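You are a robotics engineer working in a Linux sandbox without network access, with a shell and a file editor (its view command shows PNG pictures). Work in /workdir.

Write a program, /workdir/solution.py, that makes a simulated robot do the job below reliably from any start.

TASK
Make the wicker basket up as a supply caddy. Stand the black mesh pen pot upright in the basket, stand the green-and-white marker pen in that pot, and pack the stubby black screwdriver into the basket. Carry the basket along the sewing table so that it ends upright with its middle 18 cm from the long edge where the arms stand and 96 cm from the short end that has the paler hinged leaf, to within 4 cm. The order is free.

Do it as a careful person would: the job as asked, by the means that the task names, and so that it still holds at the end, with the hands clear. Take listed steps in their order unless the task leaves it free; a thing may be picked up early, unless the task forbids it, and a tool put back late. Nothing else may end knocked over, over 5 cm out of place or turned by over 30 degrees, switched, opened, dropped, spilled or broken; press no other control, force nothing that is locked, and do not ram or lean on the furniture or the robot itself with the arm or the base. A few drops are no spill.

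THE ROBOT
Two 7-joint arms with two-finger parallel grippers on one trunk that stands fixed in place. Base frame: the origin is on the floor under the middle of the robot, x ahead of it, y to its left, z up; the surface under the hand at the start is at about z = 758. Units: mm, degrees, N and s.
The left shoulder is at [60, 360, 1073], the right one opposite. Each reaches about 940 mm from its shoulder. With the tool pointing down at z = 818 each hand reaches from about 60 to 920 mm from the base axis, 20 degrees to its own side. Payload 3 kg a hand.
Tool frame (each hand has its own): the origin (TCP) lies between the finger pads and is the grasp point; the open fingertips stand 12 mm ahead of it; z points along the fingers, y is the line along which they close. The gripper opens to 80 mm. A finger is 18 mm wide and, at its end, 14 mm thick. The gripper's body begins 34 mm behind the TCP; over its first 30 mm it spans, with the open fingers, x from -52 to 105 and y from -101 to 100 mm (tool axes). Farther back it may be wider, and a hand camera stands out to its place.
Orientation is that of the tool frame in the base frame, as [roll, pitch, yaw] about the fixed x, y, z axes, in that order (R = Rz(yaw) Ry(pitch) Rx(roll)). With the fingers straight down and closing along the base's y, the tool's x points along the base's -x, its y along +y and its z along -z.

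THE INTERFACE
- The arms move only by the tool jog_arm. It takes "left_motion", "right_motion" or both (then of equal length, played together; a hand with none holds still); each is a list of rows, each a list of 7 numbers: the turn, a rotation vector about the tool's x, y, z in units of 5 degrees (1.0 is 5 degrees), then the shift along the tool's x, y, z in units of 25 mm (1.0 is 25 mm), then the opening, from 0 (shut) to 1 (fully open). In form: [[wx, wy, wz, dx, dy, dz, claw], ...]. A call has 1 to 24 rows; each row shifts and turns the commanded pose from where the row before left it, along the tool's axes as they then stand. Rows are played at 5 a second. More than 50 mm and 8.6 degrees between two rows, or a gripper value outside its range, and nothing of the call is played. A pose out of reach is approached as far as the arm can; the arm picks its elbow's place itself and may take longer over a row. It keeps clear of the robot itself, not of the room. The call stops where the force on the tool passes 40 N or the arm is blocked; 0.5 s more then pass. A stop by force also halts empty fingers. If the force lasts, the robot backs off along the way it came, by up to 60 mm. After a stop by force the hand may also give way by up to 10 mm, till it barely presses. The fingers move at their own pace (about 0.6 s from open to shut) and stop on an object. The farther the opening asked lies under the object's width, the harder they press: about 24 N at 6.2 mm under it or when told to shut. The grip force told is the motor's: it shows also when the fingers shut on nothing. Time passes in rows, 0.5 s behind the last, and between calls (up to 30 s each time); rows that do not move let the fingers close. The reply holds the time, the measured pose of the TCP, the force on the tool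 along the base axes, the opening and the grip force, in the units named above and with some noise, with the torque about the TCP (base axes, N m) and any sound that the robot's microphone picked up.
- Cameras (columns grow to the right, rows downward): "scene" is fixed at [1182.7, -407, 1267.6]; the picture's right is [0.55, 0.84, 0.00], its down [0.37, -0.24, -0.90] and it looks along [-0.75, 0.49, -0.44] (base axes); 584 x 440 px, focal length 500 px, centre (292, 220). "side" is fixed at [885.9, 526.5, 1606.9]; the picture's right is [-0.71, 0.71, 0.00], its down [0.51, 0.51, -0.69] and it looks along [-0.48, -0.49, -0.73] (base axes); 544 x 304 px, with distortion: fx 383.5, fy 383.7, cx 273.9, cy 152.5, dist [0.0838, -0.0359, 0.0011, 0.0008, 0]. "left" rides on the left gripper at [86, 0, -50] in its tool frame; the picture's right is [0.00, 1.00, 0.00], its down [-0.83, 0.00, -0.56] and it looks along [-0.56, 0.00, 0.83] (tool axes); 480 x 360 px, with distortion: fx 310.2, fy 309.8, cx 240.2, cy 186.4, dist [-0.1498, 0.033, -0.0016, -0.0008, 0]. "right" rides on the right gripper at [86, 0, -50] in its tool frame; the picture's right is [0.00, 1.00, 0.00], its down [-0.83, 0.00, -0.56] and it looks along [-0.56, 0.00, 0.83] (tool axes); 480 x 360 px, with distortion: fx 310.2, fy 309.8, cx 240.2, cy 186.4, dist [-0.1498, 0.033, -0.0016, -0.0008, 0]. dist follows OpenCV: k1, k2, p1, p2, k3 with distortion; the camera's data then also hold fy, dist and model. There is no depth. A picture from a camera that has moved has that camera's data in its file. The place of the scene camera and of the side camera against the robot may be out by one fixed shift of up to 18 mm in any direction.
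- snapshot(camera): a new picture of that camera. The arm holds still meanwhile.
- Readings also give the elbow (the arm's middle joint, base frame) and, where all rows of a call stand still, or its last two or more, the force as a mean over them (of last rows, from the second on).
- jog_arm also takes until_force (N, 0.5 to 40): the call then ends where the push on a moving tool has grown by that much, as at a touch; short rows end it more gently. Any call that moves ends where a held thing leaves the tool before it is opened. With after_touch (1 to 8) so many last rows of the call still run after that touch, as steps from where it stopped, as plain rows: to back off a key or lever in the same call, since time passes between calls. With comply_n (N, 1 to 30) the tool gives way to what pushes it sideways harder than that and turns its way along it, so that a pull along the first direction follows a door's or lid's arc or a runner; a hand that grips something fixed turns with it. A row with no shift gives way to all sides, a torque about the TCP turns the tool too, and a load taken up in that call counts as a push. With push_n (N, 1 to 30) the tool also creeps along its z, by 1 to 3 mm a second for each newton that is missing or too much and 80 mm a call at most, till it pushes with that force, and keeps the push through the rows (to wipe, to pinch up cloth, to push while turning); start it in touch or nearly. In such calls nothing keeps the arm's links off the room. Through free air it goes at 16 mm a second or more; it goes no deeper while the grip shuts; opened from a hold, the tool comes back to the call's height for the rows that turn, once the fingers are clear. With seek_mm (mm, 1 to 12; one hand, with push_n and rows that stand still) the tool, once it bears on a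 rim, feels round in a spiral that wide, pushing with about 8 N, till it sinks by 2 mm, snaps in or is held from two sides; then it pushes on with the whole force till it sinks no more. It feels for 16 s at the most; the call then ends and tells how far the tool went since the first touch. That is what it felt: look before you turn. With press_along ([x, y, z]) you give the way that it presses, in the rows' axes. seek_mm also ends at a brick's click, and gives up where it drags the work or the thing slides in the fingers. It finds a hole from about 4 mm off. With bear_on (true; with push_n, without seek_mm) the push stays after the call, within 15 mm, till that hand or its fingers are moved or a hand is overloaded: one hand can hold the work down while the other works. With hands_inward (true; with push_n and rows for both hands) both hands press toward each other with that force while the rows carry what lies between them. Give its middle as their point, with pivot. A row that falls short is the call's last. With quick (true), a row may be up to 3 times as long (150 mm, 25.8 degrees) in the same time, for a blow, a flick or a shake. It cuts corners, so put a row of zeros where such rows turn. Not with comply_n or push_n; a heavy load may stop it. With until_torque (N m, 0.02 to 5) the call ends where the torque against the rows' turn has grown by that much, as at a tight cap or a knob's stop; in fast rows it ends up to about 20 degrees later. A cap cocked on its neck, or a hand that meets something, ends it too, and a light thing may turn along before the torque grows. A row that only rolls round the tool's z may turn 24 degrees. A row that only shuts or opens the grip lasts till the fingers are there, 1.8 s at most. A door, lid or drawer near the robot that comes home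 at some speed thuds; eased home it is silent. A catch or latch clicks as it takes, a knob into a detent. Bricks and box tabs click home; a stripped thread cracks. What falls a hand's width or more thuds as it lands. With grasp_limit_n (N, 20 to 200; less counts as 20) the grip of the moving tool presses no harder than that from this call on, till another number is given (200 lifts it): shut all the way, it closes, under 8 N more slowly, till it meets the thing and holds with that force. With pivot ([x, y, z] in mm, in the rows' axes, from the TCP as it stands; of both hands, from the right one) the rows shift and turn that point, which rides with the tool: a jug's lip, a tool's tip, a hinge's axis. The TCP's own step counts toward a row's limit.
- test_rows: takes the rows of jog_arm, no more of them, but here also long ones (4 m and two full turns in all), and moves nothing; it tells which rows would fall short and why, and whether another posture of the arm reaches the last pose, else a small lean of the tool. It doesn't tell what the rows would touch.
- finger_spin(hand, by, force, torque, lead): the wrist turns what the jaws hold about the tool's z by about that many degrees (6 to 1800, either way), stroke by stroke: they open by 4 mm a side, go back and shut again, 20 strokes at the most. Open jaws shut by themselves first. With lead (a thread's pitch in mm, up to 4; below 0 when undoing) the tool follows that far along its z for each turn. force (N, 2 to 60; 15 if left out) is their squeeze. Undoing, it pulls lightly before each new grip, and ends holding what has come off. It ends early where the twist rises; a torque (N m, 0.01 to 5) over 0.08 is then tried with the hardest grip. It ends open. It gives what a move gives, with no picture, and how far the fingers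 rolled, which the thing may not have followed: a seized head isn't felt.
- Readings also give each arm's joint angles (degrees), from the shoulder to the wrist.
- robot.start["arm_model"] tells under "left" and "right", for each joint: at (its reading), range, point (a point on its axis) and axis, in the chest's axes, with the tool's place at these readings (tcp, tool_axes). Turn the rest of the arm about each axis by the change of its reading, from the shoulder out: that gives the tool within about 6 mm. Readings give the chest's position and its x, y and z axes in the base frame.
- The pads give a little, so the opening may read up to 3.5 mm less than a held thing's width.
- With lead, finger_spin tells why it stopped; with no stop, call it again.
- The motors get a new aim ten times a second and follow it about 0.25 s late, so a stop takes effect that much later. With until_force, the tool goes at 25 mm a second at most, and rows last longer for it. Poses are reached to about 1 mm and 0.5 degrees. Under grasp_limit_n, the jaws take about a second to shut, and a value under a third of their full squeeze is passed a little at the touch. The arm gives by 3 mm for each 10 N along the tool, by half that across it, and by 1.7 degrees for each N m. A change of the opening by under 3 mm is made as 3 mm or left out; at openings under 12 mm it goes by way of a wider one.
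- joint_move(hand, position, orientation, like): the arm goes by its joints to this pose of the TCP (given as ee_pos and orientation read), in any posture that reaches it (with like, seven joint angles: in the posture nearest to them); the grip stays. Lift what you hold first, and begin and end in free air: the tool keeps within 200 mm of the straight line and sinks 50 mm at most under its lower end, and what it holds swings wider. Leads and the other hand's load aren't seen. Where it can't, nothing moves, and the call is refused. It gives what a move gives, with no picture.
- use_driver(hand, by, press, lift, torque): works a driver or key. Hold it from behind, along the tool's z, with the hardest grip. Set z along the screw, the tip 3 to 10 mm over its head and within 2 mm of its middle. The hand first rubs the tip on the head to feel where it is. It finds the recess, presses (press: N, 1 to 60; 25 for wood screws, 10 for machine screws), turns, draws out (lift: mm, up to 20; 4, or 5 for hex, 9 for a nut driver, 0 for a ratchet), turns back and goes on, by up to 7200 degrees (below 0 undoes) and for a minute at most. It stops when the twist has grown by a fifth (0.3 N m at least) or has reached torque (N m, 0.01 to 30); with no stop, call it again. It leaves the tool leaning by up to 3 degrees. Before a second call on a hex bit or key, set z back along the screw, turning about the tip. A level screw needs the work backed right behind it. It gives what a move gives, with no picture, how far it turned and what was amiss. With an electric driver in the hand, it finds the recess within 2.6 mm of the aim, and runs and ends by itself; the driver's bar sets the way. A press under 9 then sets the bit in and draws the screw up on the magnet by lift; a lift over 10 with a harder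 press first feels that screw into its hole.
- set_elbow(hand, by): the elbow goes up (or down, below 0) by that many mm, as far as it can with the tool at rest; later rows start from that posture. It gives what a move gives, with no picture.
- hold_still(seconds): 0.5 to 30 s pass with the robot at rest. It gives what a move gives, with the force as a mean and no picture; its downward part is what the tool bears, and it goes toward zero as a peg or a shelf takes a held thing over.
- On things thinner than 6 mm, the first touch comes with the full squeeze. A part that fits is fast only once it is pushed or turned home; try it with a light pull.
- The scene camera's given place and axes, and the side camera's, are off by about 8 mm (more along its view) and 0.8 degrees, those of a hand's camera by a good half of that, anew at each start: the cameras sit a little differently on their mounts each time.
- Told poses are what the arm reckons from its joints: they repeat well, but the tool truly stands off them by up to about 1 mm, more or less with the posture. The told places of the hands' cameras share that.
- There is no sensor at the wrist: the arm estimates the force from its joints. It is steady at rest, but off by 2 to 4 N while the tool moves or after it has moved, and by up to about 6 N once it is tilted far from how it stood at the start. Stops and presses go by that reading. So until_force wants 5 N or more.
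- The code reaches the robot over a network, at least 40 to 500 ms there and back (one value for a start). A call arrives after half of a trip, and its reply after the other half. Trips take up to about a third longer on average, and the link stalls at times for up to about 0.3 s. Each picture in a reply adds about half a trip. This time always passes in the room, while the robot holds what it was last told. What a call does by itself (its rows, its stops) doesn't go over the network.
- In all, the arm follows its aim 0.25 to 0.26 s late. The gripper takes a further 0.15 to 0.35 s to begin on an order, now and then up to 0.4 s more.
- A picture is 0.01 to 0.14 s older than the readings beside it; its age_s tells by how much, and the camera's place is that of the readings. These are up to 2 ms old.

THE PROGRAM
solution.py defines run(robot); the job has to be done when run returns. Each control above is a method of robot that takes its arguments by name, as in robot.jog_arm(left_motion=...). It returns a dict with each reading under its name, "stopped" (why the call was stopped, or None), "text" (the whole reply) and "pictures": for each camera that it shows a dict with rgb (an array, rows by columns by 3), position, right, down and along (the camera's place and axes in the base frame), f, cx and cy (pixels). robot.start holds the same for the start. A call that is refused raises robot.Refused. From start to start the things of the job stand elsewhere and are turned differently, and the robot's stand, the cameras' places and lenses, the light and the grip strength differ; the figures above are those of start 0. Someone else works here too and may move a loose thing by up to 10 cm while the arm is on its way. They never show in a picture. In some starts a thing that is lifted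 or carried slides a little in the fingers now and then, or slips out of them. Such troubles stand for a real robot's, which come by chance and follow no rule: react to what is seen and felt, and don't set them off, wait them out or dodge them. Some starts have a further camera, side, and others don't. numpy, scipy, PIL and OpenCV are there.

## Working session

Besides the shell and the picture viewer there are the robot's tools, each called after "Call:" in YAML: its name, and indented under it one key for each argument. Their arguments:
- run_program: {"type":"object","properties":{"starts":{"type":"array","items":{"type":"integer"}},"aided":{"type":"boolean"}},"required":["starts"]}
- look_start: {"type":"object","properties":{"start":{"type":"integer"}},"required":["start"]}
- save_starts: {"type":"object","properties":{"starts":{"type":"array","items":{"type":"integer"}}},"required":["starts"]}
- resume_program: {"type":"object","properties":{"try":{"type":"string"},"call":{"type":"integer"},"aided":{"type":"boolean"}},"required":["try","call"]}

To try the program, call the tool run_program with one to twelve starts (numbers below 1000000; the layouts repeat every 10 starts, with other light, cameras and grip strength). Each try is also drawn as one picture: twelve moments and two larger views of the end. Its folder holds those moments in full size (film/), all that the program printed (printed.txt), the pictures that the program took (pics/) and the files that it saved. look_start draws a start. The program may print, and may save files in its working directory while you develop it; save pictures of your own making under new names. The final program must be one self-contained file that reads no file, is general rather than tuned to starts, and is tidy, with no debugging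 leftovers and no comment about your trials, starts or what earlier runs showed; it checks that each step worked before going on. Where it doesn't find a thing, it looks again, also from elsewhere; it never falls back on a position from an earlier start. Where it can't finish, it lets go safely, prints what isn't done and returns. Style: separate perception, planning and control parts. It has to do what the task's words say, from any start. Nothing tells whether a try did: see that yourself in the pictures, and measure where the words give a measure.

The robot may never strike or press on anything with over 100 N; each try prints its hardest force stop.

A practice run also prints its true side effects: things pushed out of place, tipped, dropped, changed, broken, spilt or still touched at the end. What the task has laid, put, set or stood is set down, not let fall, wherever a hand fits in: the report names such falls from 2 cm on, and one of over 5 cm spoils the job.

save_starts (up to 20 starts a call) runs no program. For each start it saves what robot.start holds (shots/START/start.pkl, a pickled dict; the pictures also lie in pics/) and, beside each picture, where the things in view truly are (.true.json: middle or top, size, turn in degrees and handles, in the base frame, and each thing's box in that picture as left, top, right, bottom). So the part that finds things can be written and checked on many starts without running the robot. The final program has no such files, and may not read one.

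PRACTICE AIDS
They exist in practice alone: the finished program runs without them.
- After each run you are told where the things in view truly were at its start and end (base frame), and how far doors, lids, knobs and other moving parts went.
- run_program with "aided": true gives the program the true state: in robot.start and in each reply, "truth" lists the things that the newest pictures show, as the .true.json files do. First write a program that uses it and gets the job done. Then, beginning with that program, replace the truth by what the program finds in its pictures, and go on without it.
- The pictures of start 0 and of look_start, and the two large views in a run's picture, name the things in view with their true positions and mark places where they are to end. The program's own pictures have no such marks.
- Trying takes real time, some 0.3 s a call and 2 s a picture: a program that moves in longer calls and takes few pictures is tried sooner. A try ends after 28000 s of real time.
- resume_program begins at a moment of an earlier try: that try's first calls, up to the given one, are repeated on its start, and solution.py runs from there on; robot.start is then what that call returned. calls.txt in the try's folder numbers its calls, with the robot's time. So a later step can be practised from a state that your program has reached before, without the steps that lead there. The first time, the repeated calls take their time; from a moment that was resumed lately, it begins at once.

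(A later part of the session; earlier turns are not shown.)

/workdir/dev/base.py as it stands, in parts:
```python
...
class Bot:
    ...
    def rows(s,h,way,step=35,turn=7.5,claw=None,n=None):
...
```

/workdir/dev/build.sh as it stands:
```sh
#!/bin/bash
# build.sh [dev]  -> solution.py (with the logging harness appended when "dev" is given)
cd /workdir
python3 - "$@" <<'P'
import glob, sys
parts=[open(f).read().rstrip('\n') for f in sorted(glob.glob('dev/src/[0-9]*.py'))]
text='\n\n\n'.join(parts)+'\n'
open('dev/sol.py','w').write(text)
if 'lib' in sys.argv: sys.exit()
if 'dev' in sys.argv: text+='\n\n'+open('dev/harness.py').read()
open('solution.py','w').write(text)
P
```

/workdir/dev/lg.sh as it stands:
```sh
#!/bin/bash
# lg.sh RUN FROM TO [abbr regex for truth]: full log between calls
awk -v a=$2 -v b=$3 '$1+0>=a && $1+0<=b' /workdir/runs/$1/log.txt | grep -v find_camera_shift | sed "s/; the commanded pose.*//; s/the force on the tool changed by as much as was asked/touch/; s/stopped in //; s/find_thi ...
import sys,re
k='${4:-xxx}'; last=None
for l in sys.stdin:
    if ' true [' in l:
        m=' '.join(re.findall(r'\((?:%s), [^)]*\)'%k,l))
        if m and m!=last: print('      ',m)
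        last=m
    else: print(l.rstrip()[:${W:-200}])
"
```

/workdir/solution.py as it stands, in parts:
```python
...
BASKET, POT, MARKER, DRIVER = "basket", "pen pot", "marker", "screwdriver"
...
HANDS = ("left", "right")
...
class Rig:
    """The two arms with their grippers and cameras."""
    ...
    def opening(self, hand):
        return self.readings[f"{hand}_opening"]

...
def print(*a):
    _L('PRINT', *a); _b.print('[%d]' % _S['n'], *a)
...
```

Call:
run_program:
  starts: [20,21,22,23,24,25,26,27,28,29]
  aided: true

```text
start 20: the program ran to its end; ended at 316 s after 147 calls; force stops 0; side effects: none; picture: runs/017_start20/film.png
truly, at the start (base frame, mm): pen pot middle [518.0, 365.0, 807.0], turned 29.0 degrees; basket top [660.0, 100.0, 766.0], turned -90.0 degrees; marker pen middle [718.0, -133.0, 767.0], turned 12.0 degrees; stubby screwdriver middle [683.0, -239.0, 774.0], turned -87.0 degrees; finished-work basket middle [660.0, 100.0, 808.0], turned -90.0 degrees; table front top [660.0, -60.0, 758.0], turned -90.0 degrees; mobile phone middle [835.0, -315.0, 762.0], turned -86.0 degrees
truly, at the end (base frame, mm): pen pot middle [653.0, -100.0, 815.0], turned -30.0 degrees; basket top [653.0, -154.0, 766.0], turned -90.0 degrees; marker pen middle [659.0, -85.0, 835.0], turned -121.0 degrees; stubby screwdriver middle [672.0, -182.0, 780.0], turned -6.0 degrees; finished-work basket middle [653.0, -154.0, 808.0], turned -90.0 degrees; table front top [660.0, -60.0, 758.0], turned -90.0 degrees
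truly, parts that move: foot pressure screw turns from -180 (shut) to 180 (open) degrees: 0 at the start, 0 to 0 on the way, 0 at the end; winder spindle turns from 0 (shut) to 360 (open) degrees: 0 at the start, 0 to 0 on the way, 0 at the end; needle bar slides from -3 (shut) to 29 (open) mm: 7.7 at the start, 7.7 to 7.7 on the way, 7.7 at the end; stitch length lever turns from 30 (shut) to -28 (open) degrees: 22 at the start, 22 to 22 on the way, 22 at the end; middle table drawer slides from 0 (shut) to 240 (open) mm: 0 at the start, 0 to 0 on the way, 0 at the end; hand crank turns from 0 (shut) to 360 (open) degrees: -0 at the start, -0 to -0 on the way, -0 at the end; hand wheel turns from 0 (shut) to 360 (open) degrees: -0 at the start, -0 to -0 on the way, -0 at the end; bobbin winder lever turns from 0 (shut) to 50 (open) degrees: 0 at the start, 0 to 0 on the way, 0 at the end
[14] Setback: the screwdriver is not where it was.
[147] Done: the caddy is made up and stands at its place.

start 21: the program ran to its end; ended at 272 s after 144 calls; force stops 0; side effects: none; picture: runs/017_start21/film.png
truly, at the start (base frame, mm): pen pot middle [546.0, 476.0, 807.0], turned 116.0 degrees; basket top [639.0, 8.0, 766.0], turned -81.0 degrees; marker pen middle [589.0, -487.0, 767.0], turned -105.0 degrees; stubby screwdriver middle [834.0, -305.0, 774.0], turned -66.0 degrees; finished-work basket middle [639.0, 8.0, 808.0], turned -81.0 degrees; table front top [660.0, -160.0, 758.0], turned -90.0 degrees
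truly, at the end (base frame, mm): pen pot middle [654.0, -205.0, 815.0], turned 105.0 degrees; basket top [653.0, -256.0, 766.0], turned -90.0 degrees; marker pen middle [658.0, -188.0, 835.0], turned -106.0 degrees; stubby screwdriver middle [674.0, -285.0, 782.0], turned -1.0 degrees; finished-work basket middle [653.0, -256.0, 808.0], turned -90.0 degrees; table front top [660.0, -160.0, 758.0], turned -90.0 degrees
truly, parts that move: winder spindle turns from 0 (shut) to 360 (open) degrees: 0 at the start, 0 to 0 on the way, 0 at the end; foot pressure screw turns from -180 (shut) to 180 (open) degrees: 0 at the start, 0 to 0 on the way, 0 at the end; thread take-up lever slides from -35 (shut) to 12 (open) mm: -0 at the start, -0 to -0 on the way, -0 at the end; hand crank turns from 0 (shut) to 360 (open) degrees: -0 at the start, -0 to -0 on the way, -0 at the end; hand wheel turns from 0 (shut) to 360 (open) degrees: -0 at the start, -0 to -0 on the way, -0 at the end; bobbin winder lever turns from 0 (shut) to 50 (open) degrees: 0 at the start, 0 to 0 on the way, 0 at the end; needle bar slides from -3 (shut) to 29 (open) mm: 7.7 at the start, 7.7 to 7.7 on the way, 7.7 at the end; presser foot slides from 0 (shut) to 10 (open) mm: 1 at the start, 1 to 1 on the way, 1 at the end
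[69] Setback: the marker has left the right hand.
[83] Setback: the marker has left the right hand.
[144] Done: the caddy is made up and stands at its place.

start 22: the program ran to its end; ended at 241 s after 113 calls; force stops 0; side effects: none; picture: runs/017_start22/film.png
truly, at the start (base frame, mm): pen pot middle [536.0, 446.0, 807.0], turned 126.0 degrees; basket top [644.0, 21.0, 766.0], turned 3.0 degrees; marker pen middle [535.0, -372.0, 767.0], turned -114.0 degrees; stubby screwdriver middle [606.0, -485.0, 774.0], turned -159.0 degrees; finished-work basket middle [644.0, 21.0, 808.0], turned 3.0 degrees; table front top [610.0, -110.0, 758.0], turned -90.0 degrees; mobile phone middle [785.0, -365.0, 762.0], turned -86.0 degrees; middle table drawer middle [561.0, -450.0, 666.0], slid to 0.0 (shut 0.0, open 240.0); cut ankara piece middle [813.0, -507.0, 758.0], its own corners [[712.0, -432.0, 758.0], [713.0, -580.0, 758.0], [910.0, -579.0, 758.0], [909.0, -431.0, 759.0]], 100% lying open; hand crank middle [1000.0, -248.0, 956.0], turned to -0.0 degrees (shut 0.0, open 360.0)
truly, at the end (base frame, mm): pen pot middle [655.0, -210.0, 815.0], turned 120.0 degrees; basket top [605.0, -208.0, 766.0], turned -1.0 degrees; marker pen middle [670.0, -200.0, 836.0], turned -148.0 degrees; stubby screwdriver middle [578.0, -224.0, 782.0], turned -91.0 degrees; finished-work basket middle [605.0, -208.0, 808.0], turned -1.0 degrees; table front top [610.0, -110.0, 758.0], turned -90.0 degrees
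truly, parts that move: middle table drawer slides from 0 (shut) to 240 (open) mm: 0 at the start, 0 to 0 on the way, 0 at the end; hand crank turns from 0 (shut) to 360 (open) degrees: -0 at the start, -0 to -0 on the way, -0 at the end; winder spindle turns from 0 (shut) to 360 (open) degrees: 0 at the start, 0 to 0 on the way, 0 at the end; stitch length lever turns from 30 (shut) to -28 (open) degrees: 22 at the start, 22 to 22 on the way, 22 at the end; bobbin winder lever turns from 0 (shut) to 50 (open) degrees: 0 at the start, 0 to 0 on the way, 0 at the end; hand wheel turns from 0 (shut) to 360 (open) degrees: -0 at the start, -0 to -0 on the way, -0 at the end; foot pressure screw turns from -180 (shut) to 180 (open) degrees: 0 at the start, 0 to 0 on the way, 0 at the end; needle bar slides from -3 (shut) to 29 (open) mm: 7.7 at the start, 7.7 to 7.7 on the way, 7.7 at the end
[113] Done: the caddy is made up and stands at its place.

start 23: the program ran to its end; ended at 309 s after 156 calls; force stops 0; side effects: none; picture: runs/017_start23/film.png
truly, at the start (base frame, mm): pen pot middle [668.0, 373.0, 807.0], turned 105.0 degrees; basket top [660.0, 116.0, 766.0], turned -91.0 degrees; marker pen middle [839.0, -207.0, 767.0], turned -159.0 degrees; stubby screwdriver middle [550.0, -163.0, 774.0], turned -25.0 degrees; finished-work basket middle [660.0, 116.0, 808.0], turned -91.0 degrees; table front top [660.0, -110.0, 758.0], turned -90.0 degrees
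truly, at the end (base frame, mm): pen pot middle [654.0, -151.0, 815.0], turned 45.0 degrees; basket top [654.0, -208.0, 766.0], turned -90.0 degrees; marker pen middle [657.0, -153.0, 837.0], turned 87.0 degrees; stubby screwdriver middle [671.0, -233.0, 782.0], turned -1.0 degrees; finished-work basket middle [654.0, -208.0, 808.0], turned -90.0 degrees; table front top [660.0, -110.0, 758.0], turned -90.0 degrees
truly, parts that move: foot pressure screw turns from -180 (shut) to 180 (open) degrees: 0 at the start, 0 to 0 on the way, 0 at the end; middle table drawer slides from 0 (shut) to 240 (open) mm: 0 at the start, 0 to 0 on the way, 0 at the end; stitch length lever turns from 30 (shut) to -28 (open) degrees: 22 at the start, 22 to 22 on the way, 22 at the end; winder spindle turns from 0 (shut) to 360 (open) degrees: 0 at the start, 0 to 0 on the way, 0 at the end; slide plate slides from 0 (shut) to 52 (open) mm: 0 at the start, 0 to 0 on the way, 0 at the end; needle bar slides from -3 (shut) to 29 (open) mm: 7.7 at the start, 7.7 to 7.7 on the way, 7.7 at the end; thread tension dial turns from -120 (shut) to 120 (open) degrees: 0 at the start, 0 to 0 on the way, 0 at the end; presser foot slides from 0 (shut) to 10 (open) mm: 1 at the start, 1 to 1 on the way, 1 at the end
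[19] Setback: the screwdriver has left the right hand.
[86] Setback: the marker has left the right hand.
[99] Setback: the marker has left the right hand.
[156] Done: the caddy is made up and stands at its place.

start 24: the program ran to its end; ended at 295 s after 139 calls; force stops 0; side effects: none; picture: runs/017_start24/film.png
truly, at the start (base frame, mm): pen pot middle [693.0, 449.0, 807.0], turned -60.0 degrees; basket top [660.0, 50.0, 766.0], turned -90.0 degrees; marker pen middle [658.0, -384.0, 767.0], turned -142.0 degrees; stubby screwdriver middle [766.0, -176.0, 774.0], turned 19.0 degrees; finished-work basket middle [660.0, 50.0, 808.0], turned -90.0 degrees; table front top [660.0, -110.0, 758.0], turned -90.0 degrees; mobile phone middle [835.0, -365.0, 762.0], turned -86.0 degrees; winder spindle middle [1038.0, -108.0, 950.0], turned to 0.0 degrees (shut 0.0, open 360.0); hand crank middle [1050.0, -248.0, 956.0], turned to -0.0 degrees (shut 0.0, open 360.0)
truly, at the end (base frame, mm): pen pot middle [633.0, -162.0, 815.0], turned -62.0 degrees; basket top [652.0, -208.0, 766.0], turned -89.0 degrees; marker pen middle [626.0, -147.0, 836.0], turned -73.0 degrees; stubby screwdriver middle [670.0, -241.0, 782.0], turned 3.0 degrees; finished-work basket middle [652.0, -208.0, 808.0], turned -89.0 degrees; table front top [660.0, -110.0, 758.0], turned -90.0 degrees
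truly, parts that move: winder spindle turns from 0 (shut) to 360 (open) degrees: 0 at the start, 0 to 0 on the way, 0 at the end; hand crank turns from 0 (shut) to 360 (open) degrees: -0 at the start, -0 to -0 on the way, -0 at the end; thread take-up lever slides from -35 (shut) to 12 (open) mm: -0 at the start, -0 to -0 on the way, -0 at the end; foot pressure screw turns from -180 (shut) to 180 (open) degrees: 0 at the start, 0 to 0 on the way, 0 at the end; stitch length lever turns from 30 (shut) to -28 (open) degrees: 22 at the start, 22 to 22 on the way, 22 at the end; hand wheel turns from 0 (shut) to 360 (open) degrees: -0 at the start, -0 to -0 on the way, -0 at the end; bobbin winder lever turns from 0 (shut) to 50 (open) degrees: 0 at the start, 0 to 0 on the way, 0 at the end; needle bar slides from -3 (shut) to 29 (open) mm: 7.7 at the start, 7.7 to 7.7 on the way, 7.7 at the end
[37] Setback: the screwdriver has been moved.
[139] Done: the caddy is made up and stands at its place.

start 25: the program ran to its end; ended at 224 s after 117 calls; force stops 0; side effects: none; picture: runs/017_start25/film.png
truly, at the start (base frame, mm): pen pot middle [579.0, 404.0, 807.0], turned 75.0 degrees; basket top [647.0, 167.0, 766.0], turned 88.0 degrees; marker pen middle [596.0, -359.0, 767.0], turned -7.0 degrees; stubby screwdriver middle [829.0, -216.0, 774.0], turned 103.0 degrees; finished-work basket middle [647.0, 167.0, 808.0], turned 88.0 degrees; table front top [660.0, -110.0, 758.0], turned -90.0 degrees
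truly, at the end (base frame, mm): pen pot middle [651.0, -150.0, 815.0], turned 106.0 degrees; basket top [649.0, -206.0, 766.0], turned 90.0 degrees; marker pen middle [662.0, -137.0, 836.0], turned 56.0 degrees; stubby screwdriver middle [626.0, -230.0, 782.0], turned 177.0 degrees; finished-work basket middle [649.0, -206.0, 808.0], turned 90.0 degrees; table front top [660.0, -110.0, 758.0], turned -90.0 degrees
truly, parts that move: thread take-up lever slides from -35 (shut) to 12 (open) mm: -0 at the start, -0 to -0 on the way, -0 at the end; foot pressure screw turns from -180 (shut) to 180 (open) degrees: 0 at the start, 0 to 0 on the way, 0 at the end; needle bar slides from -3 (shut) to 29 (open) mm: 7.7 at the start, 7.7 to 7.7 on the way, 7.7 at the end; hand crank turns from 0 (shut) to 360 (open) degrees: -0 at the start, -0 to -0 on the way, -0 at the end; winder spindle turns from 0 (shut) to 360 (open) degrees: 0 at the start, 0 to 0 on the way, 0 at the end; hand wheel turns from 0 (shut) to 360 (open) degrees: -0 at the start, -0 to -0 on the way, -0 at the end; bobbin winder lever turns from 0 (shut) to 50 (open) degrees: 0 at the start, 0 to 0 on the way, 0 at the end; stitch length lever turns from 30 (shut) to -28 (open) degrees: 22 at the start, 22 to 22 on the way, 22 at the end
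[117] Done: the caddy is made up and stands at its place.

start 26: the program ran to its end; ended at 243 s after 115 calls; force stops 0; side effects: none; picture: runs/017_start26/film.png
truly, at the start (base frame, mm): pen pot middle [540.0, 419.0, 807.0], turned -180.0 degrees; basket top [610.0, 100.0, 766.0], turned -90.0 degrees; marker pen middle [509.0, -167.0, 767.0], turned 36.0 degrees; stubby screwdriver middle [627.0, -431.0, 774.0], turned 105.0 degrees; finished-work basket middle [610.0, 100.0, 808.0], turned -90.0 degrees; table front top [610.0, -60.0, 758.0], turned -90.0 degrees; hand crank middle [1000.0, -198.0, 956.0], turned to -0.0 degrees (shut 0.0, open 360.0); mobile phone middle [785.0, -315.0, 762.0], turned -86.0 degrees
truly, at the end (base frame, mm): pen pot middle [606.0, -109.0, 815.0], turned 179.0 degrees; basket top [604.0, -157.0, 766.0], turned -90.0 degrees; marker pen middle [599.0, -119.0, 834.0], turned 44.0 degrees; stubby screwdriver middle [625.0, -185.0, 782.0], turned -1.0 degrees; finished-work basket middle [604.0, -157.0, 808.0], turned -90.0 degrees; table front top [610.0, -60.0, 758.0], turned -90.0 degrees
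truly, parts that move: hand crank turns from 0 (shut) to 360 (open) degrees: -0 at the start, -0 to -0 on the way, -0 at the end; foot pressure screw turns from -180 (shut) to 180 (open) degrees: 0 at the start, 0 to 0 on the way, 0 at the end; winder spindle turns from 0 (shut) to 360 (open) degrees: 0 at the start, 0 to 0 on the way, 0 at the end; stitch length lever turns from 30 (shut) to -28 (open) degrees: 22 at the start, 22 to 22 on the way, 22 at the end; bobbin winder lever turns from 0 (shut) to 50 (open) degrees: 0 at the start, 0 to 0 on the way, 0 at the end; hand wheel turns from 0 (shut) to 360 (open) degrees: -0 at the start, -0 to -0 on the way, -0 at the end; needle bar slides from -3 (shut) to 29 (open) mm: 7.7 at the start, 7.7 to 7.7 on the way, 7.7 at the end; presser foot slides from 0 (shut) to 10 (open) mm: 1 at the start, 1 to 1 on the way, 1 at the end
[115] Done: the caddy is made up and stands at its place.

start 27: the program ran to its end; ended at 222 s after 110 calls; force stops 0; side effects: none; picture: runs/017_start27/film.png
truly, at the start (base frame, mm): pen pot middle [539.0, 602.0, 807.0], turned -72.0 degrees; basket top [590.0, 130.0, 766.0], turned -98.0 degrees; marker pen middle [625.0, -351.0, 767.0], turned 145.0 degrees; stubby screwdriver middle [620.0, -179.0, 774.0], turned -112.0 degrees; finished-work basket middle [590.0, 130.0, 808.0], turned -98.0 degrees; table front top [610.0, -60.0, 758.0], turned -90.0 degrees; mobile phone middle [785.0, -315.0, 762.0], turned -86.0 degrees; hand crank middle [1000.0, -198.0, 956.0], turned to -0.0 degrees (shut 0.0, open 360.0); winder spindle middle [988.0, -58.0, 950.0], turned to 0.0 degrees (shut 0.0, open 360.0)
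truly, at the end (base frame, mm): pen pot middle [599.0, -101.0, 815.0], turned -32.0 degrees; basket top [602.0, -156.0, 766.0], turned -89.0 degrees; marker pen middle [594.0, -85.0, 836.0], turned 116.0 degrees; stubby screwdriver middle [622.0, -181.0, 782.0], turned -1.0 degrees; finished-work basket middle [602.0, -156.0, 808.0], turned -89.0 degrees
truly, parts that move: hand crank turns from 0 (shut) to 360 (open) degrees: -0 at the start, -0 to -0 on the way, -0 at the end; winder spindle turns from 0 (shut) to 360 (open) degrees: 0 at the start, 0 to 0 on the way, 0 at the end; foot pressure screw turns from -180 (shut) to 180 (open) degrees: 0 at the start, 0 to 0 on the way, 0 at the end; thread take-up lever slides from -35 (shut) to 12 (open) mm: -0 at the start, -0 to -0 on the way, -0 at the end; stitch length lever turns from 30 (shut) to -28 (open) degrees: 22 at the start, 22 to 22 on the way, 22 at the end; hand wheel turns from 0 (shut) to 360 (open) degrees: -0 at the start, -0 to -0 on the way, -0 at the end; bobbin winder lever turns from 0 (shut) to 50 (open) degrees: 0 at the start, 0 to 0 on the way, 0 at the end; needle bar slides from -3 (shut) to 29 (open) mm: 7.7 at the start, 7.7 to 7.7 on the way, 7.7 at the end
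[110] Done: the caddy is made up and stands at its place.

start 28: the program ran to its end; ended at 260 s after 127 calls; force stops 0; side effects: none; picture: runs/017_start28/film.png
truly, at the start (base frame, mm): pen pot middle [701.0, 333.0, 807.0], turned -91.0 degrees; basket top [660.0, 0.0, 766.0], turned -90.0 degrees; marker pen middle [592.0, -372.0, 767.0], turned 94.0 degrees; stubby screwdriver middle [765.0, -286.0, 774.0], turned 140.0 degrees; finished-work basket middle [660.0, 0.0, 808.0], turned -90.0 degrees; table front top [660.0, -160.0, 758.0], turned -90.0 degrees
truly, at the end (base frame, mm): pen pot middle [648.0, -262.0, 815.0], turned -95.0 degrees; basket top [650.0, -263.0, 766.0], turned -90.0 degrees; marker pen middle [643.0, -246.0, 836.0], turned 119.0 degrees; stubby screwdriver middle [655.0, -389.0, 779.0], turned -170.0 degrees; finished-work basket middle [650.0, -263.0, 808.0], turned -90.0 degrees; table front top [660.0, -160.0, 758.0], turned -90.0 degrees
truly, parts that move: stitch length lever turns from 30 (shut) to -28 (open) degrees: 22 at the start, 22 to 22 on the way, 22 at the end; hand crank turns from 0 (shut) to 360 (open) degrees: -0 at the start, -0 to -0 on the way, -0 at the end; hand wheel turns from 0 (shut) to 360 (open) degrees: -0 at the start, -0 to -0 on the way, -0 at the end; winder spindle turns from 0 (shut) to 360 (open) degrees: 0 at the start, 0 to 0 on the way, 0 at the end; bobbin winder lever turns from 0 (shut) to 50 (open) degrees: 0 at the start, 0 to 0 on the way, 0 at the end; foot pressure screw turns from -180 (shut) to 180 (open) degrees: 0 at the start, 0 to 0 on the way, 0 at the end; table leaf turns from 0 (shut) to 119 (open) degrees: -0 at the start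, -0 to -0 on the way, -0 at the end; needle bar slides from -3 (shut) to 29 (open) mm: 7.7 at the start, 7.7 to 7.7 on the way, 7.7 at the end
[15] Setback: the screwdriver has been moved.
[26] Setback: the screwdriver has left the right hand.
[43] Setback: the screwdriver has left the right hand.
[127] Done: the caddy is made up and stands at its place.

start 29: the program ran to its end; ended at 239 s after 121 calls; force stops 0; side effects: none; picture: runs/017_start29/film.png
truly, at the start (base frame, mm): pen pot middle [542.0, 422.0, 807.0], turned 113.0 degrees; basket top [623.0, 16.0, 766.0], turned 101.0 degrees; marker pen middle [572.0, -299.0, 767.0], turned -108.0 degrees; stubby screwdriver middle [663.0, -576.0, 774.0], turned -152.0 degrees; finished-work basket middle [623.0, 16.0, 808.0], turned 101.0 degrees; table front top [660.0, -160.0, 758.0], turned -90.0 degrees
truly, at the end (base frame, mm): pen pot middle [653.0, -209.0, 815.0], turned 69.0 degrees; basket top [652.0, -263.0, 766.0], turned 90.0 degrees; marker pen middle [660.0, -193.0, 836.0], turned 70.0 degrees; stubby screwdriver middle [630.0, -291.0, 782.0], turned 180.0 degrees; finished-work basket middle [652.0, -263.0, 808.0], turned 90.0 degrees; table front top [660.0, -160.0, 758.0], turned -90.0 degrees
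truly, parts that move: winder spindle turns from 0 (shut) to 360 (open) degrees: 0 at the start, 0 to 0 on the way, 0 at the end; middle table drawer slides from 0 (shut) to 240 (open) mm: 0 at the start, 0 to 0 on the way, 0 at the end; right table drawer slides from 0 (shut) to 240 (open) mm: 0 at the start, 0 to 0 on the way, 0 at the end; stitch length lever turns from 30 (shut) to -28 (open) degrees: 22 at the start, 22 to 22 on the way, 22 at the end; needle bar slides from -3 (shut) to 29 (open) mm: 7.7 at the start, 7.7 to 7.7 on the way, 7.7 at the end; presser foot slides from 0 (shut) to 10 (open) mm: 1 at the start, 1 to 1 on the way, 1 at the end; slide plate slides from 0 (shut) to 52 (open) mm: 0 at the start, 0 to 0 on the way, 0 at the end; left table drawer slides from 0 (shut) to 240 (open) mm: 0 at the start, 0 to 0 on the way, 0 at the end
[42] Setback: the pen pot has been moved.
[121] Done: the caddy is made up and stands at its place.
```

```bash
cd /workdir; for a in "21 66 88 mar" "23 84 103 mar" "28 24 50 scr"; do set -- $a; echo "== $1"; W=135 dev/lg.sh 017_start$1 $2 $3 $4 | grep -v 'basket score\|pen pot score\|>> watch\|>> review\|locate basket' | sed 's/F \[[^]]*\]//; s/q7 [-0-9.]*//' | grep -B2 -A2 'STOP\|score' | grep -v '^--' | head -28; done
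```

```text
== 21
 68 137.1 jog right 5 uf [602.9, -443.4, 800.5] [-179.9, -36.9, -105.1]  o 15.9 
       (mar, [ 589. -487. 792.], -106.0, 1)
 69 138.6 jog right 5 [603.1, -443.7, 889.2] [179.3, -36.9, -104.5]  o 0.0  STOP row 5 (right hand): the hel
       (mar, [ 600. -444. 767.], -107.0, 19)
 69 138.6 PRINT Setback: the marker has left the right hand.
 70 140.1 >> look_at [ 590.5 -488.8 758. ]
 72 142.4 jog right 5 [602.4, -445.3, 976.2] [180.0, -25.9, -105.1]  o 80.0 
 73 142.4 v18 marker score 0.99 at [ 603. -445.7 767. ] hd -107 el 0 ERR [ 3. -1.7 0. ] 0 (tilt 18) 0.1s
 73 142.4 >> pick_up marker
 75 144.6 jog right 5 [616.4, -400.5, 899.1] [-179.8, -37.3, -106.7]  o 80.0 
 76 145.9 jog right 1 [616.3, -400.6, 899.2] [-179.8, -37.3, -106.7]  o 48.0 
 77 145.9 v19 marker score 1.00 at [ 602.9 -445. 767. ] hd -107 el 0 ERR [ 2.9 -1. 0. ] 0 (tilt 18) 0.1s
 78 150.2 jog right 16 uf [616.5, -399.6, 825.6] [179.7, -37.0, -107.0]  o 48.0 
 79 150.2 v20 marker score 0.99 at [ 602.8 -444.2 767. ] hd -108 el 0 ERR [ 2.8 -0.2 0. ] -1 (tilt 18) 0.1s
 80 153.4 jog right 11 uf [618.0, -399.8, 776.2] [-179.9, -36.7, -108.0]  o 48.0 
 81 155.2 jog right 1 [618.0, -399.8, 776.2] [180.0, -36.7, -108.0]  o 15.9 
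 82 156.9 jog right 5 uf [617.2, -399.9, 800.3] [180.0, -36.7, -108.0]  o 15.9 
       (mar, [ 600. -445. 791.], -109.0, 17)
 83 158.3 jog right 5 [617.2, -398.7, 883.2] [-179.7, -37.2, -108.4]  o 0.0  STOP row 5 (right hand): the he
       (mar, [ 597. -435. 766.], -109.0, 55)
 83 158.3 PRINT Setback: the marker has left the right hand.
 84 159.6 >> look_at [ 601.9 -443.1 758. ]
 86 162.2 jog right 5 [613.2, -400.1, 975.2] [180.0, -25.9, -104.9]  o 79.6 
 87 162.2 v21 marker score 1.00 at [ 600.1 -436. 767. ] hd -109 el 0 ERR [ 3.1 -1. 1. ] -0 (tilt 54) 0.1s
 87 162.2 >> pick_up marker
== 23
 85 167.1 jog right 6 uf [793.6, -223.4, 800.6] [-179.8, -36.8, 21.4]  o 19.2 
       (mar, [ 839. -206. 792.], -159.0, 0)
 86 168.7 jog right 5 [792.9, -223.6, 890.8] [-179.9, -36.9, 21.3]  o 0.0  STOP row 5 (right hand): the hel
       (mar, [ 843. -203. 767.], -158.0, 0)
 86 168.7 PRINT Setback: the marker has left the right hand.
 87 170.0 >> look_at [ 836.6 -205.9 758. ]
 89 173.1 jog right 8 [793.2, -193.7, 974.8] [179.8, -25.7, -15.0]  o 80.1 
 90 173.1 v21 marker score 1.00 at [ 842. -203.9 767. ] hd -158 el 0 ERR [-1. -0.9 0. ] -0 (tilt 0) 0.1s
 90 173.1 >> pick_up marker
 92 176.2 jog right 8 [798.4, -221.6, 900.6] [-179.9, -37.3, 22.0]  o 80.1 
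 93 177.7 jog right 1 [798.5, -221.3, 900.7] [-179.9, -37.3, 22.0]  o 47.9 
 94 177.7 v22 marker score 1.00 at [ 840.4 -203.2 767. ] hd -160 el 0 ERR [-2.6 -0.2 0. ] -2 (tilt 0) 0.1s
 95 182.2 jog right 16 uf [796.9, -219.7, 825.8] [179.5, -37.1, 20.3]  o 47.9 
 96 182.2 v23 marker score 1.00 at [ 840.9 -202.4 767. ] hd -160 el 0 ERR [-2.1 0.6 0. ] -2 (tilt 0) 0.1s
 97 185.6 jog right 11 uf [796.4, -218.6, 775.1] [-179.7, -36.7, 19.8]  o 47.9 
 98 187.1 jog right 1 [796.4, -218.3, 775.3] [-179.7, -36.8, 19.9]  o 19.2 
       (mar, [ 843. -202. 767.], -160.0, 1)
 99 189.1 jog right 6 uf [797.0, -218.7, 800.6] [180.0, -37.3, 20.0]  o 0.0  STOP row 6 (right hand): the h
       (mar, [ 840. -198. 767.], -160.0, 18)
 99 189.1 PRINT Setback: the marker has left the right hand.
== 28
 25 62.2 jog right 6 uf [860.0, -306.8, 800.5] [180.0, -19.8, -41.8]  o 35.0 
       (scr, [ 864. -311. 800.], 138.0, 0)
 26 63.5 jog right 5 [860.0, -307.6, 861.5] [-179.7, -20.4, -41.8]  o 0.0  STOP row 4 (right hand): the hel
       (scr, [ 868. -317. 774.], 144.0, 6)
 26 63.5 PRINT Setback: the screwdriver has left the right hand.
 28 66.1 >> look_at [ 861.5 -309.1 758. ]
 30 68.4 jog right 5 [829.9, -277.4, 975.9] [-179.9, -25.9, -45.0]  o 79.9 
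 31 68.4 v10 screwdriver score 0.90 at [ 866.5 -318.1 774. ] hd 142 el 0 ERR [-0.5 -0.1 0. ] -2 (tilt 0) 0.5s
 31 68.4 >> pick_up screwdriver
 33 71.3 jog right 5 [864.2, -316.3, 899.5] [179.7, -19.9, -38.1]  o 79.9 
 34 72.6 jog right 1 [864.2, -316.3, 899.4] [179.7, -19.9, -38.1]  o 64.0 
 35 72.6 v11 screwdriver score 0.94 at [ 865.5 -317.1 774. ] hd 142 el 0 ERR [-1.5 0.9 0. ] -2 (tilt 0) 0.4s
 36 77.2 jog right 16 uf [864.1, -315.1, 824.8] [-179.7, -20.3, -37.5]  o 64.0 
 37 77.2 v12 screwdriver score 0.92 at [ 863. -316.1 774. ] hd 142 el 0 ERR [-4. 1.9 0. ] -2 (tilt 0) 0.5s
 38 80.8 jog right 11 uf [860.2, -314.6, 775.3] [179.7, -19.9, -37.3]  o 64.0 
 39 82.6 jog right 1 [860.3, -314.6, 775.5] [179.7, -19.9, -37.3]  o 35.0 
       (scr, [ 866. -319. 899.], 141.0, 1)
 41 85.9 >> put_in right
 43 89.8 jog right 17 [673.3, -48.4, 908.5] [179.8, -20.0, -3.0]  o 0.0  STOP row 15 (right hand): the held t
       (scr, [ 690. -120. 784.], -169.0, 114)
 43 89.8 SOUND heard thud
 44 91.1 >> look_at [660. 0.3 758. ]
 46 94.1 jog right 8 [618.8, 0.1, 1095.4] [179.9, -26.0, -0.1]  o 79.9 
 47 94.1 v13 screwdriver score 0.88 at [ 688.4 -117.9 782. ] hd -174 el 0 ERR [-1.6 2.1 -2. ] -4 (tilt 114) 0.2s
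 47 94.1 >> pick_up pen pot
 49 99.3 jog right 18 [616.4, -245.2, 1111.9] [180.0, 10.2, -99.9]  o 79.9 
```

```bash
cd /workdir; cat > dev/chaos.py <<'E'
# ---------------- development only: drop things on purpose to practise the recovery ----------------
import random as _random
_CH = {}
_play = Rig.play
def _play2(s, rows, **o):
    if not _CH:
        rnd = _CH['rnd'] = _random.Random(str(s.robot.start['left_ee_pos']) + str(s.robot.start['pictures']['left']['position']))
        _CH['plan'] = rnd.choice(CHAOS)
        _CH['left'] = list(_CH['plan']); _CH['count'] = {}
    rnd = _CH['rnd']; callers = [_sys._getframe(i).f_code.co_name for i in range(1, 8)]
    for hand in list(rows):
        load = s.loads.get(hand)
        if not load or load.kind not in _CH['left'] or s.asked[hand] != 0: continue
        n = len(rows[hand]); k = None
        if load.kind == BASKET and 'carry' in callers and 'deliver' in callers and n > 8 and 'until_force' not in o:
            k = rnd.randrange(0, n - 2); hand = rnd.choice(HANDS)
        elif load.kind != BASKET and 'travel' in callers and 'put_in' in callers and 'rest' not in callers and n > 4:
            k = max(n - 2 - rnd.randrange(0, 9), 0)
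        if k is None: continue
        _CH['left'].remove(load.kind)
        cut = {h: [list(r) for r in rows[h][:k + 2]] + [[0.0] * 7] * 4 for h in rows}
        cut[hand] = [list(r) for r in cut[hand]]
        for r in cut[hand][k:k + 3]: r[6] = min((s.opening(hand) + 14) / 80, 1)
        print('CHAOS drop', load.kind, hand, 'row', k, 'of', n)
        _play(s, cut); _play(s, {hand: [[0.0] * 7]})
        return 'the held thing left the tool'
    return _play(s, rows, **o)
Rig.play = _play2
E
cat > dev/chaos.sh <<'E'
#!/bin/bash
# chaos.sh "[(POT,),(MARKER,BASKET)]"
cd /workdir; dev/build.sh dev; (echo "CHAOS = $1"; cat dev/chaos.py) >> solution.py
E
chmod +x dev/chaos.sh; dev/chaos.sh "[(POT, MARKER), (MARKER, BASKET), (POT, BASKET)]"; python3 -m py_compile solution.py
```

```text
(no output)
```

Call:
run_program:
  starts: [31,32,35,36,37,39]
  aided: true

```text
start 31: the program ran to its end; ended at 190 s after 95 calls; force stops 0; side effects: pen pot tipped; pen pot was dropped, not set down; pen pot was let fall 12 cm into its place; picture: runs/018_start31/film.png
truly, at the start (base frame, mm): pen pot middle [546.0, 476.0, 807.0], turned 116.0 degrees; basket top [639.0, 8.0, 766.0], turned -81.0 degrees; marker pen middle [589.0, -487.0, 767.0], turned -105.0 degrees; stubby screwdriver middle [834.0, -305.0, 774.0], turned -66.0 degrees; finished-work basket middle [639.0, 8.0, 808.0], turned -81.0 degrees; table front top [660.0, -160.0, 758.0], turned -90.0 degrees
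truly, at the end (base frame, mm): pen pot middle [665.0, -226.0, 806.0], turned 1.0 degrees; basket top [650.0, -256.0, 766.0], turned -90.0 degrees; marker pen middle [589.0, -487.0, 767.0], turned -105.0 degrees; stubby screwdriver middle [910.0, -318.0, 775.0], turned -88.0 degrees; finished-work basket middle [650.0, -256.0, 808.0], turned -90.0 degrees; table front top [660.0, -160.0, 758.0], turned -90.0 degrees
truly, parts that move: winder spindle turns from 0 (shut) to 360 (open) degrees: 0 at the start, 0 to 0 on the way, 0 at the end; foot pressure screw turns from -180 (shut) to 180 (open) degrees: 0 at the start, 0 to 0 on the way, 0 at the end; hand crank turns from 0 (shut) to 360 (open) degrees: -0 at the start, -0 to -0 on the way, -0 at the end; hand wheel turns from 0 (shut) to 360 (open) degrees: -0 at the start, -0 to -0 on the way, -0 at the end; bobbin winder lever turns from 0 (shut) to 50 (open) degrees: 0 at the start, 0 to 0 on the way, 0 at the end; needle bar slides from -3 (shut) to 29 (open) mm: 7.7 at the start, 7.7 to 7.7 on the way, 7.7 at the end; left table drawer slides from 0 (shut) to 240 (open) mm: 0 at the start, 0 to 0 on the way, 0 at the end; stitch length lever turns from 30 (shut) to -28 (open) degrees: 22 at the start, 22 to 22 on the way, 22 at the end
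[15] Setback: the screwdriver has been moved.
[16] Setback: no hand fits at the screwdriver.
[16] Setback: no hand fits at the screwdriver.
[16] Setback: no hand fits at the screwdriver.
[16] Setback: no hand fits at the screwdriver.
[16] Setback: no hand fits at the screwdriver.
[16] Setback: no hand fits at the screwdriver.
[29] CHAOS drop pen pot left row 15 of 22
[31] Setback: the pen pot has left the left hand.
[36] Setback: no hand fits at the pen pot.
[36] Setback: no hand fits at the pen pot.
[36] Setback: no hand fits at the pen pot.
[36] Setback: no hand fits at the pen pot.
[36] Setback: no hand fits at the pen pot.
[36] Setback: no hand fits at the pen pot.
[52] CHAOS drop basket right row 16 of 34
[54] Setback: a move was stopped: the held thing left the tool.
[95] Not done: pack the screwdriver into the basket.
[95] Not done: stand the pen pot in the basket.
[95] Not done: stand the marker in the pot.

start 32: the program ran to its end; ended at 289 s after 143 calls; force stops 4, the hardest at 40 N; side effects: basket was dragged, not carried; picture: runs/018_start32/film.png
truly, at the start (base frame, mm): pen pot middle [536.0, 446.0, 807.0], turned 126.0 degrees; basket top [644.0, 21.0, 766.0], turned 3.0 degrees; marker pen middle [535.0, -372.0, 767.0], turned -114.0 degrees; stubby screwdriver middle [606.0, -485.0, 774.0], turned -159.0 degrees; finished-work basket middle [644.0, 21.0, 808.0], turned 3.0 degrees; table front top [610.0, -110.0, 758.0], turned -90.0 degrees; mobile phone middle [785.0, -365.0, 762.0], turned -86.0 degrees; hand crank middle [1000.0, -248.0, 956.0], turned to -0.0 degrees (shut 0.0, open 360.0); winder spindle middle [988.0, -108.0, 950.0], turned to 0.0 degrees (shut 0.0, open 360.0); hand wheel middle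 [1000.0, -169.0, 903.0], turned to -0.0 degrees (shut 0.0, open 360.0); navy thread spool middle [1000.0, -68.0, 968.0], turned -90.0 degrees; stitch length lever middle [948.0, -106.0, 829.0], turned to 22.0 degrees (shut 30.0, open -28.0)
truly, at the end (base frame, mm): pen pot middle [536.0, 446.0, 807.0], turned 126.0 degrees; basket top [649.0, -35.0, 766.0], turned 21.0 degrees; marker pen middle [535.0, -372.0, 767.0], turned -114.0 degrees; stubby screwdriver middle [473.0, 160.0, 772.0], turned -167.0 degrees; finished-work basket middle [649.0, -35.0, 808.0], turned 21.0 degrees
truly, parts that move: hand crank turns from 0 (shut) to 360 (open) degrees: -0 at the start, -0 to -0 on the way, -0 at the end; winder spindle turns from 0 (shut) to 360 (open) degrees: 0 at the start, 0 to 0 on the way, 0 at the end; hand wheel turns from 0 (shut) to 360 (open) degrees: -0 at the start, -0 to -0 on the way, -0 at the end; stitch length lever turns from 30 (shut) to -28 (open) degrees: 22 at the start, 22 to 22 on the way, 22 at the end; foot pressure screw turns from -180 (shut) to 180 (open) degrees: 0 at the start, 0 to 0 on the way, 0 at the end; middle table drawer slides from 0 (shut) to 240 (open) mm: 0 at the start, 0 to 0 on the way, 0 at the end; needle bar slides from -3 (shut) to 29 (open) mm: 7.7 at the start, 7.7 to 7.7 on the way, 7.7 at the end; presser foot slides from 0 (shut) to 10 (open) mm: 1 at the start, 1 to 1 on the way, 1 at the end
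e force on the tool changed by as much as was asked; the commanded pose now lies on the row's line, as far along as the tool got.
[99] Setback: a move was stopped: stopped in row 3 (right hand): the force on the tool changed by as much as was asked; the commanded pose now lies on the row's line, as far along as the tool got.
[103] Setback: a move was stopped: stopped in row 4 (right hand): the force on the tool changed by as much as was asked; the commanded pose now lies on the row's line, as far along as the tool got.
[107] Setback: a move was stopped: stopped in row 3 (right hand): the force on the tool changed by as much as was asked; the commanded pose now lies on the row's line, as far along as the tool got.
[111] Setback: a move was stopped: stopped in row 3 (right hand): the force on the tool changed by as much as was asked; the commanded pose now lies on the row's line, as far along as the tool got.
[115] Setback: a move was stopped: stopped in row 4 (right hand): the force on the tool changed by as much as was asked; the commanded pose now lies on the row's line, as far along as the tool got.
[119] Setback: a move was stopped: stopped in row 2 (right hand): the force on the tool passed its limit at 40 N (the readings are from after the stop); the commanded pose is now the measured one.
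[123] Setback: a move was stopped: stopped in row 4 (right hand): the force on the tool changed by as much as was asked; the commanded pose now lies on the row's line, as far along as the tool got.
[127] Setback: a move was stopped: stopped in row 3 (right hand): the force on the tool changed by as much as was asked; the commanded pose now lies on the row's line, as far along as the tool got.
[131] Setback: a move was stopped: stopped in row 3 (right hand): the force on the tool changed by as much as was asked; the commanded pose now lies on the row's line, as far along as the tool got.
[135] Setback: a move was stopped: stopped in row 3 (right hand): the force on the tool passed its limit at 40 N (the readings are from after the stop); the commanded pose is now the measured one.
[139] Setback: a move was stopped: stopped in row 4 (right hand): the force on the tool changed by as much as was asked; the commanded pose now lies on the row's line, as far along as the tool got.
[143] Not done: pack the screwdriver into the basket.
[143] Not done: stand the pen pot in the basket.
[143] Not done: stand the marker in the pot.
[143] Not done: carry the basket to its place.

start 35: the program ran to its end; ended at 295 s after 136 calls; force stops 0; side effects: pen pot was dropped, not set down; pen pot was let fall 12 cm into its place; picture: runs/018_start35/film.png
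truly, at the start (base frame, mm): pen pot middle [579.0, 404.0, 807.0], turned 75.0 degrees; basket top [647.0, 167.0, 766.0], turned 88.0 degrees; marker pen middle [596.0, -359.0, 767.0], turned -7.0 degrees; stubby screwdriver middle [829.0, -216.0, 774.0], turned 103.0 degrees; finished-work basket middle [647.0, 167.0, 808.0], turned 88.0 degrees; table front top [660.0, -110.0, 758.0], turned -90.0 degrees
truly, at the end (base frame, mm): pen pot middle [653.0, -168.0, 815.0], turned 110.0 degrees; basket top [654.0, -206.0, 766.0], turned 90.0 degrees; marker pen middle [660.0, -167.0, 831.0], turned 45.0 degrees; stubby screwdriver middle [632.0, -234.0, 782.0], turned -180.0 degrees; finished-work basket middle [654.0, -206.0, 808.0], turned 90.0 degrees; table front top [660.0, -110.0, 758.0], turned -90.0 degrees
truly, parts that move: thread take-up lever slides from -35 (shut) to 12 (open) mm: -0 at the start, -0 to -0 on the way, -0 at the end; foot pressure screw turns from -180 (shut) to 180 (open) degrees: 0 at the start, 0 to 0 on the way, 0 at the end; needle bar slides from -3 (shut) to 29 (open) mm: 7.7 at the start, 7.7 to 7.7 on the way, 7.7 at the end; stitch length lever turns from 30 (shut) to -28 (open) degrees: 22 at the start, 22 to 22 on the way, 22 at the end; hand crank turns from 0 (shut) to 360 (open) degrees: -0 at the start, -0 to -0 on the way, -0 at the end; hand wheel turns from 0 (shut) to 360 (open) degrees: -0 at the start, -0 to -0 on the way, -0 at the end; winder spindle turns from 0 (shut) to 360 (open) degrees: 0 at the start, 0 to 0 on the way, 0 at the end; bobbin winder lever turns from 0 (shut) to 50 (open) degrees: 0 at the start, 0 to 0 on the way, 0 at the end
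[44] CHAOS drop pen pot left row 10 of 12
[46] Setback: the pen pot has left the left hand.
[95] CHAOS drop basket left row 21 of 48
[98] Setback: the basket has left the left hand.
[136] Done: the caddy is made up and stands at its place.

start 36: the program ran to its end; ended at 749 s after 412 calls; force stops 0; side effects: pen pot was dropped, not set down; pen pot was let fall 12 cm into its place; picture: runs/018_start36/film.png
truly, at the start (base frame, mm): pen pot middle [540.0, 419.0, 807.0], turned -180.0 degrees; basket top [610.0, 100.0, 766.0], turned -90.0 degrees; marker pen middle [509.0, -167.0, 767.0], turned 36.0 degrees; stubby screwdriver middle [627.0, -431.0, 774.0], turned 105.0 degrees; finished-work basket middle [610.0, 100.0, 808.0], turned -90.0 degrees; table front top [610.0, -60.0, 758.0], turned -90.0 degrees; mobile phone middle [785.0, -315.0, 762.0], turned -86.0 degrees
truly, at the end (base frame, mm): pen pot middle [602.0, -161.0, 815.0], turned 165.0 degrees; basket top [605.0, -162.0, 766.0], turned -89.0 degrees; marker pen middle [585.0, -247.0, 775.0], turned -163.0 degrees; stubby screwdriver middle [796.0, 46.0, 774.0], turned -77.0 degrees; finished-work basket middle [605.0, -162.0, 808.0], turned -89.0 degrees
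truly, parts that move: foot pressure screw turns from -180 (shut) to 180 (open) degrees: 0 at the start, 0 to 0 on the way, 0 at the end; thread take-up lever slides from -35 (shut) to 12 (open) mm: -0 at the start, -0 to -0 on the way, -0 at the end; winder spindle turns from 0 (shut) to 360 (open) degrees: 0 at the start, 0 to 0 on the way, 0 at the end; bobbin winder lever turns from 0 (shut) to 50 (open) degrees: 0 at the start, 0 to 0 on the way, 0 at the end; stitch length lever turns from 30 (shut) to -28 (open) degrees: 22 at the start, 22 to 22 on the way, 22 at the end; hand crank turns from 0 (shut) to 360 (open) degrees: -0 at the start, -0 to -0 on the way, -0 at the end; hand wheel turns from 0 (shut) to 360 (open) degrees: -0 at the start, -0 to -0 on the way, -0 at the end; slide plate slides from 0 (shut) to 52 (open) mm: 0 at the start, 0 to 0 on the way, 0 at the end
[21] Setback: the screwdriver has left the right hand.
[76] Setback: the screwdriver has left the right hand.
[80] Setback: no hand fits at the screwdriver.
[80] Setback: no hand fits at the screwdriver.
[80] Setback: no hand fits at the screwdriver.
[80] Setback: no hand fits at the screwdriver.
[93] CHAOS drop pen pot left row 13 of 17
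[95] Setback: the pen pot has left the left hand.
[115] CHAOS drop marker left row 20 of 23
[118] Setback: the marker has left the left hand.
[412] Not done: pack the screwdriver into the basket.
[412] Not done: stand the marker in the pot.

start 37: the program ran to its end; ended at 699 s after 363 calls; force stops 0; side effects: pen pot was dropped, not set down; pen pot was let fall 11 cm into its place; picture: runs/018_start37/film.png
truly, at the start (base frame, mm): pen pot middle [539.0, 602.0, 807.0], turned -72.0 degrees; basket top [590.0, 130.0, 766.0], turned -98.0 degrees; marker pen middle [625.0, -351.0, 767.0], turned 145.0 degrees; stubby screwdriver middle [620.0, -179.0, 774.0], turned -112.0 degrees; finished-work basket middle [590.0, 130.0, 808.0], turned -98.0 degrees; table front top [610.0, -60.0, 758.0], turned -90.0 degrees; mobile phone middle [785.0, -315.0, 762.0], turned -86.0 degrees
truly, at the end (base frame, mm): pen pot middle [624.0, -97.0, 815.0], turned 172.0 degrees; basket top [608.0, -154.0, 766.0], turned -91.0 degrees; marker pen middle [555.0, -153.0, 776.0], turned 107.0 degrees; stubby screwdriver middle [627.0, -173.0, 782.0], turned -2.0 degrees; finished-work basket middle [608.0, -154.0, 808.0], turned -91.0 degrees
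truly, parts that move: foot pressure screw turns from -180 (shut) to 180 (open) degrees: 0 at the start, 0 to 0 on the way, 0 at the end; thread take-up lever slides from -35 (shut) to 12 (open) mm: -0 at the start, -0 to -0 on the way, -0 at the end; winder spindle turns from 0 (shut) to 360 (open) degrees: 0 at the start, 0 to 0 on the way, 0 at the end; needle bar slides from -3 (shut) to 29 (open) mm: 7.7 at the start, 7.7 to 7.7 on the way, 7.7 at the end; stitch length lever turns from 30 (shut) to -28 (open) degrees: 22 at the start, 22 to 22 on the way, 22 at the end; hand wheel turns from 0 (shut) to 360 (open) degrees: -0 at the start, -0 to -0 on the way, -0 at the end; hand crank turns from 0 (shut) to 360 (open) degrees: -0 at the start, -0 to -0 on the way, -0 at the end; bobbin winder lever turns from 0 (shut) to 50 (open) degrees: 0 at the start, 0 to 0 on the way, 0 at the end
[14] Setback: the screwdriver has been moved.
[51] CHAOS drop pen pot left row 17 of 20
[53] Setback: the pen pot has left the left hand.
[70] CHAOS drop marker right row 17 of 26
[72] Setback: the marker has left the right hand.
[363] Not done: stand the marker in the pot.

start 39: the program ran to its end; ended at 483 s after 228 calls; force stops 0; side effects: pen pot tipped; picture: runs/018_start39/film.png
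truly, at the start (base frame, mm): pen pot middle [542.0, 422.0, 807.0], turned 113.0 degrees; basket top [623.0, 16.0, 766.0], turned 101.0 degrees; marker pen middle [572.0, -299.0, 767.0], turned -108.0 degrees; stubby screwdriver middle [663.0, -576.0, 774.0], turned -152.0 degrees; finished-work basket middle [623.0, 16.0, 808.0], turned 101.0 degrees; table front top [660.0, -160.0, 758.0], turned -90.0 degrees
truly, at the end (base frame, mm): pen pot middle [857.0, 341.0, 798.0], turned -96.0 degrees; basket top [654.0, -255.0, 766.0], turned 91.0 degrees; marker pen middle [651.0, -325.0, 775.0], turned 0.0 degrees; stubby screwdriver middle [635.0, -279.0, 782.0], turned 177.0 degrees; finished-work basket middle [654.0, -255.0, 808.0], turned 91.0 degrees; table front top [660.0, -160.0, 758.0], turned -90.0 degrees
truly, parts that move: middle table drawer slides from 0 (shut) to 240 (open) mm: 0 at the start, 0 to 0 on the way, 0 at the end; right table drawer slides from 0 (shut) to 240 (open) mm: 0 at the start, 0 to 0 on the way, 0 at the end; stitch length lever turns from 30 (shut) to -28 (open) degrees: 22 at the start, 22 to 22 on the way, 22 at the end; needle bar slides from -3 (shut) to 29 (open) mm: 7.7 at the start, 7.7 to 7.7 on the way, 7.7 at the end; foot pressure screw turns from -180 (shut) to 180 (open) degrees: 0 at the start, 0 to 0 on the way, 0 at the end; presser foot slides from 0 (shut) to 10 (open) mm: 1 at the start, 1 to 1 on the way, 1 at the end; left table drawer slides from 0 (shut) to 240 (open) mm: 0 at the start, 0 to 0 on the way, 0 at the end; thread tension dial turns from -120 (shut) to 120 (open) degrees: 0 at the start, 0 to 0 on the way, 0 at the end
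[45] CHAOS drop pen pot left row 13 of 18
[47] Setback: the pen pot has left the left hand.
[116] CHAOS drop marker right row 25 of 30
[118] Setback: the marker has left the right hand.
[136] Setback: the pen pot has left the left hand.
[156] Setback: the pen pot has left the left hand.
[172] Setback: the pen pot has left the left hand.
[193] Setback: the pen pot has left the left hand.
[201] Setback: no hand fits at the pen pot.
[228] Not done: stand the pen pot in the basket.
[228] Not done: stand the marker in the pot.
```

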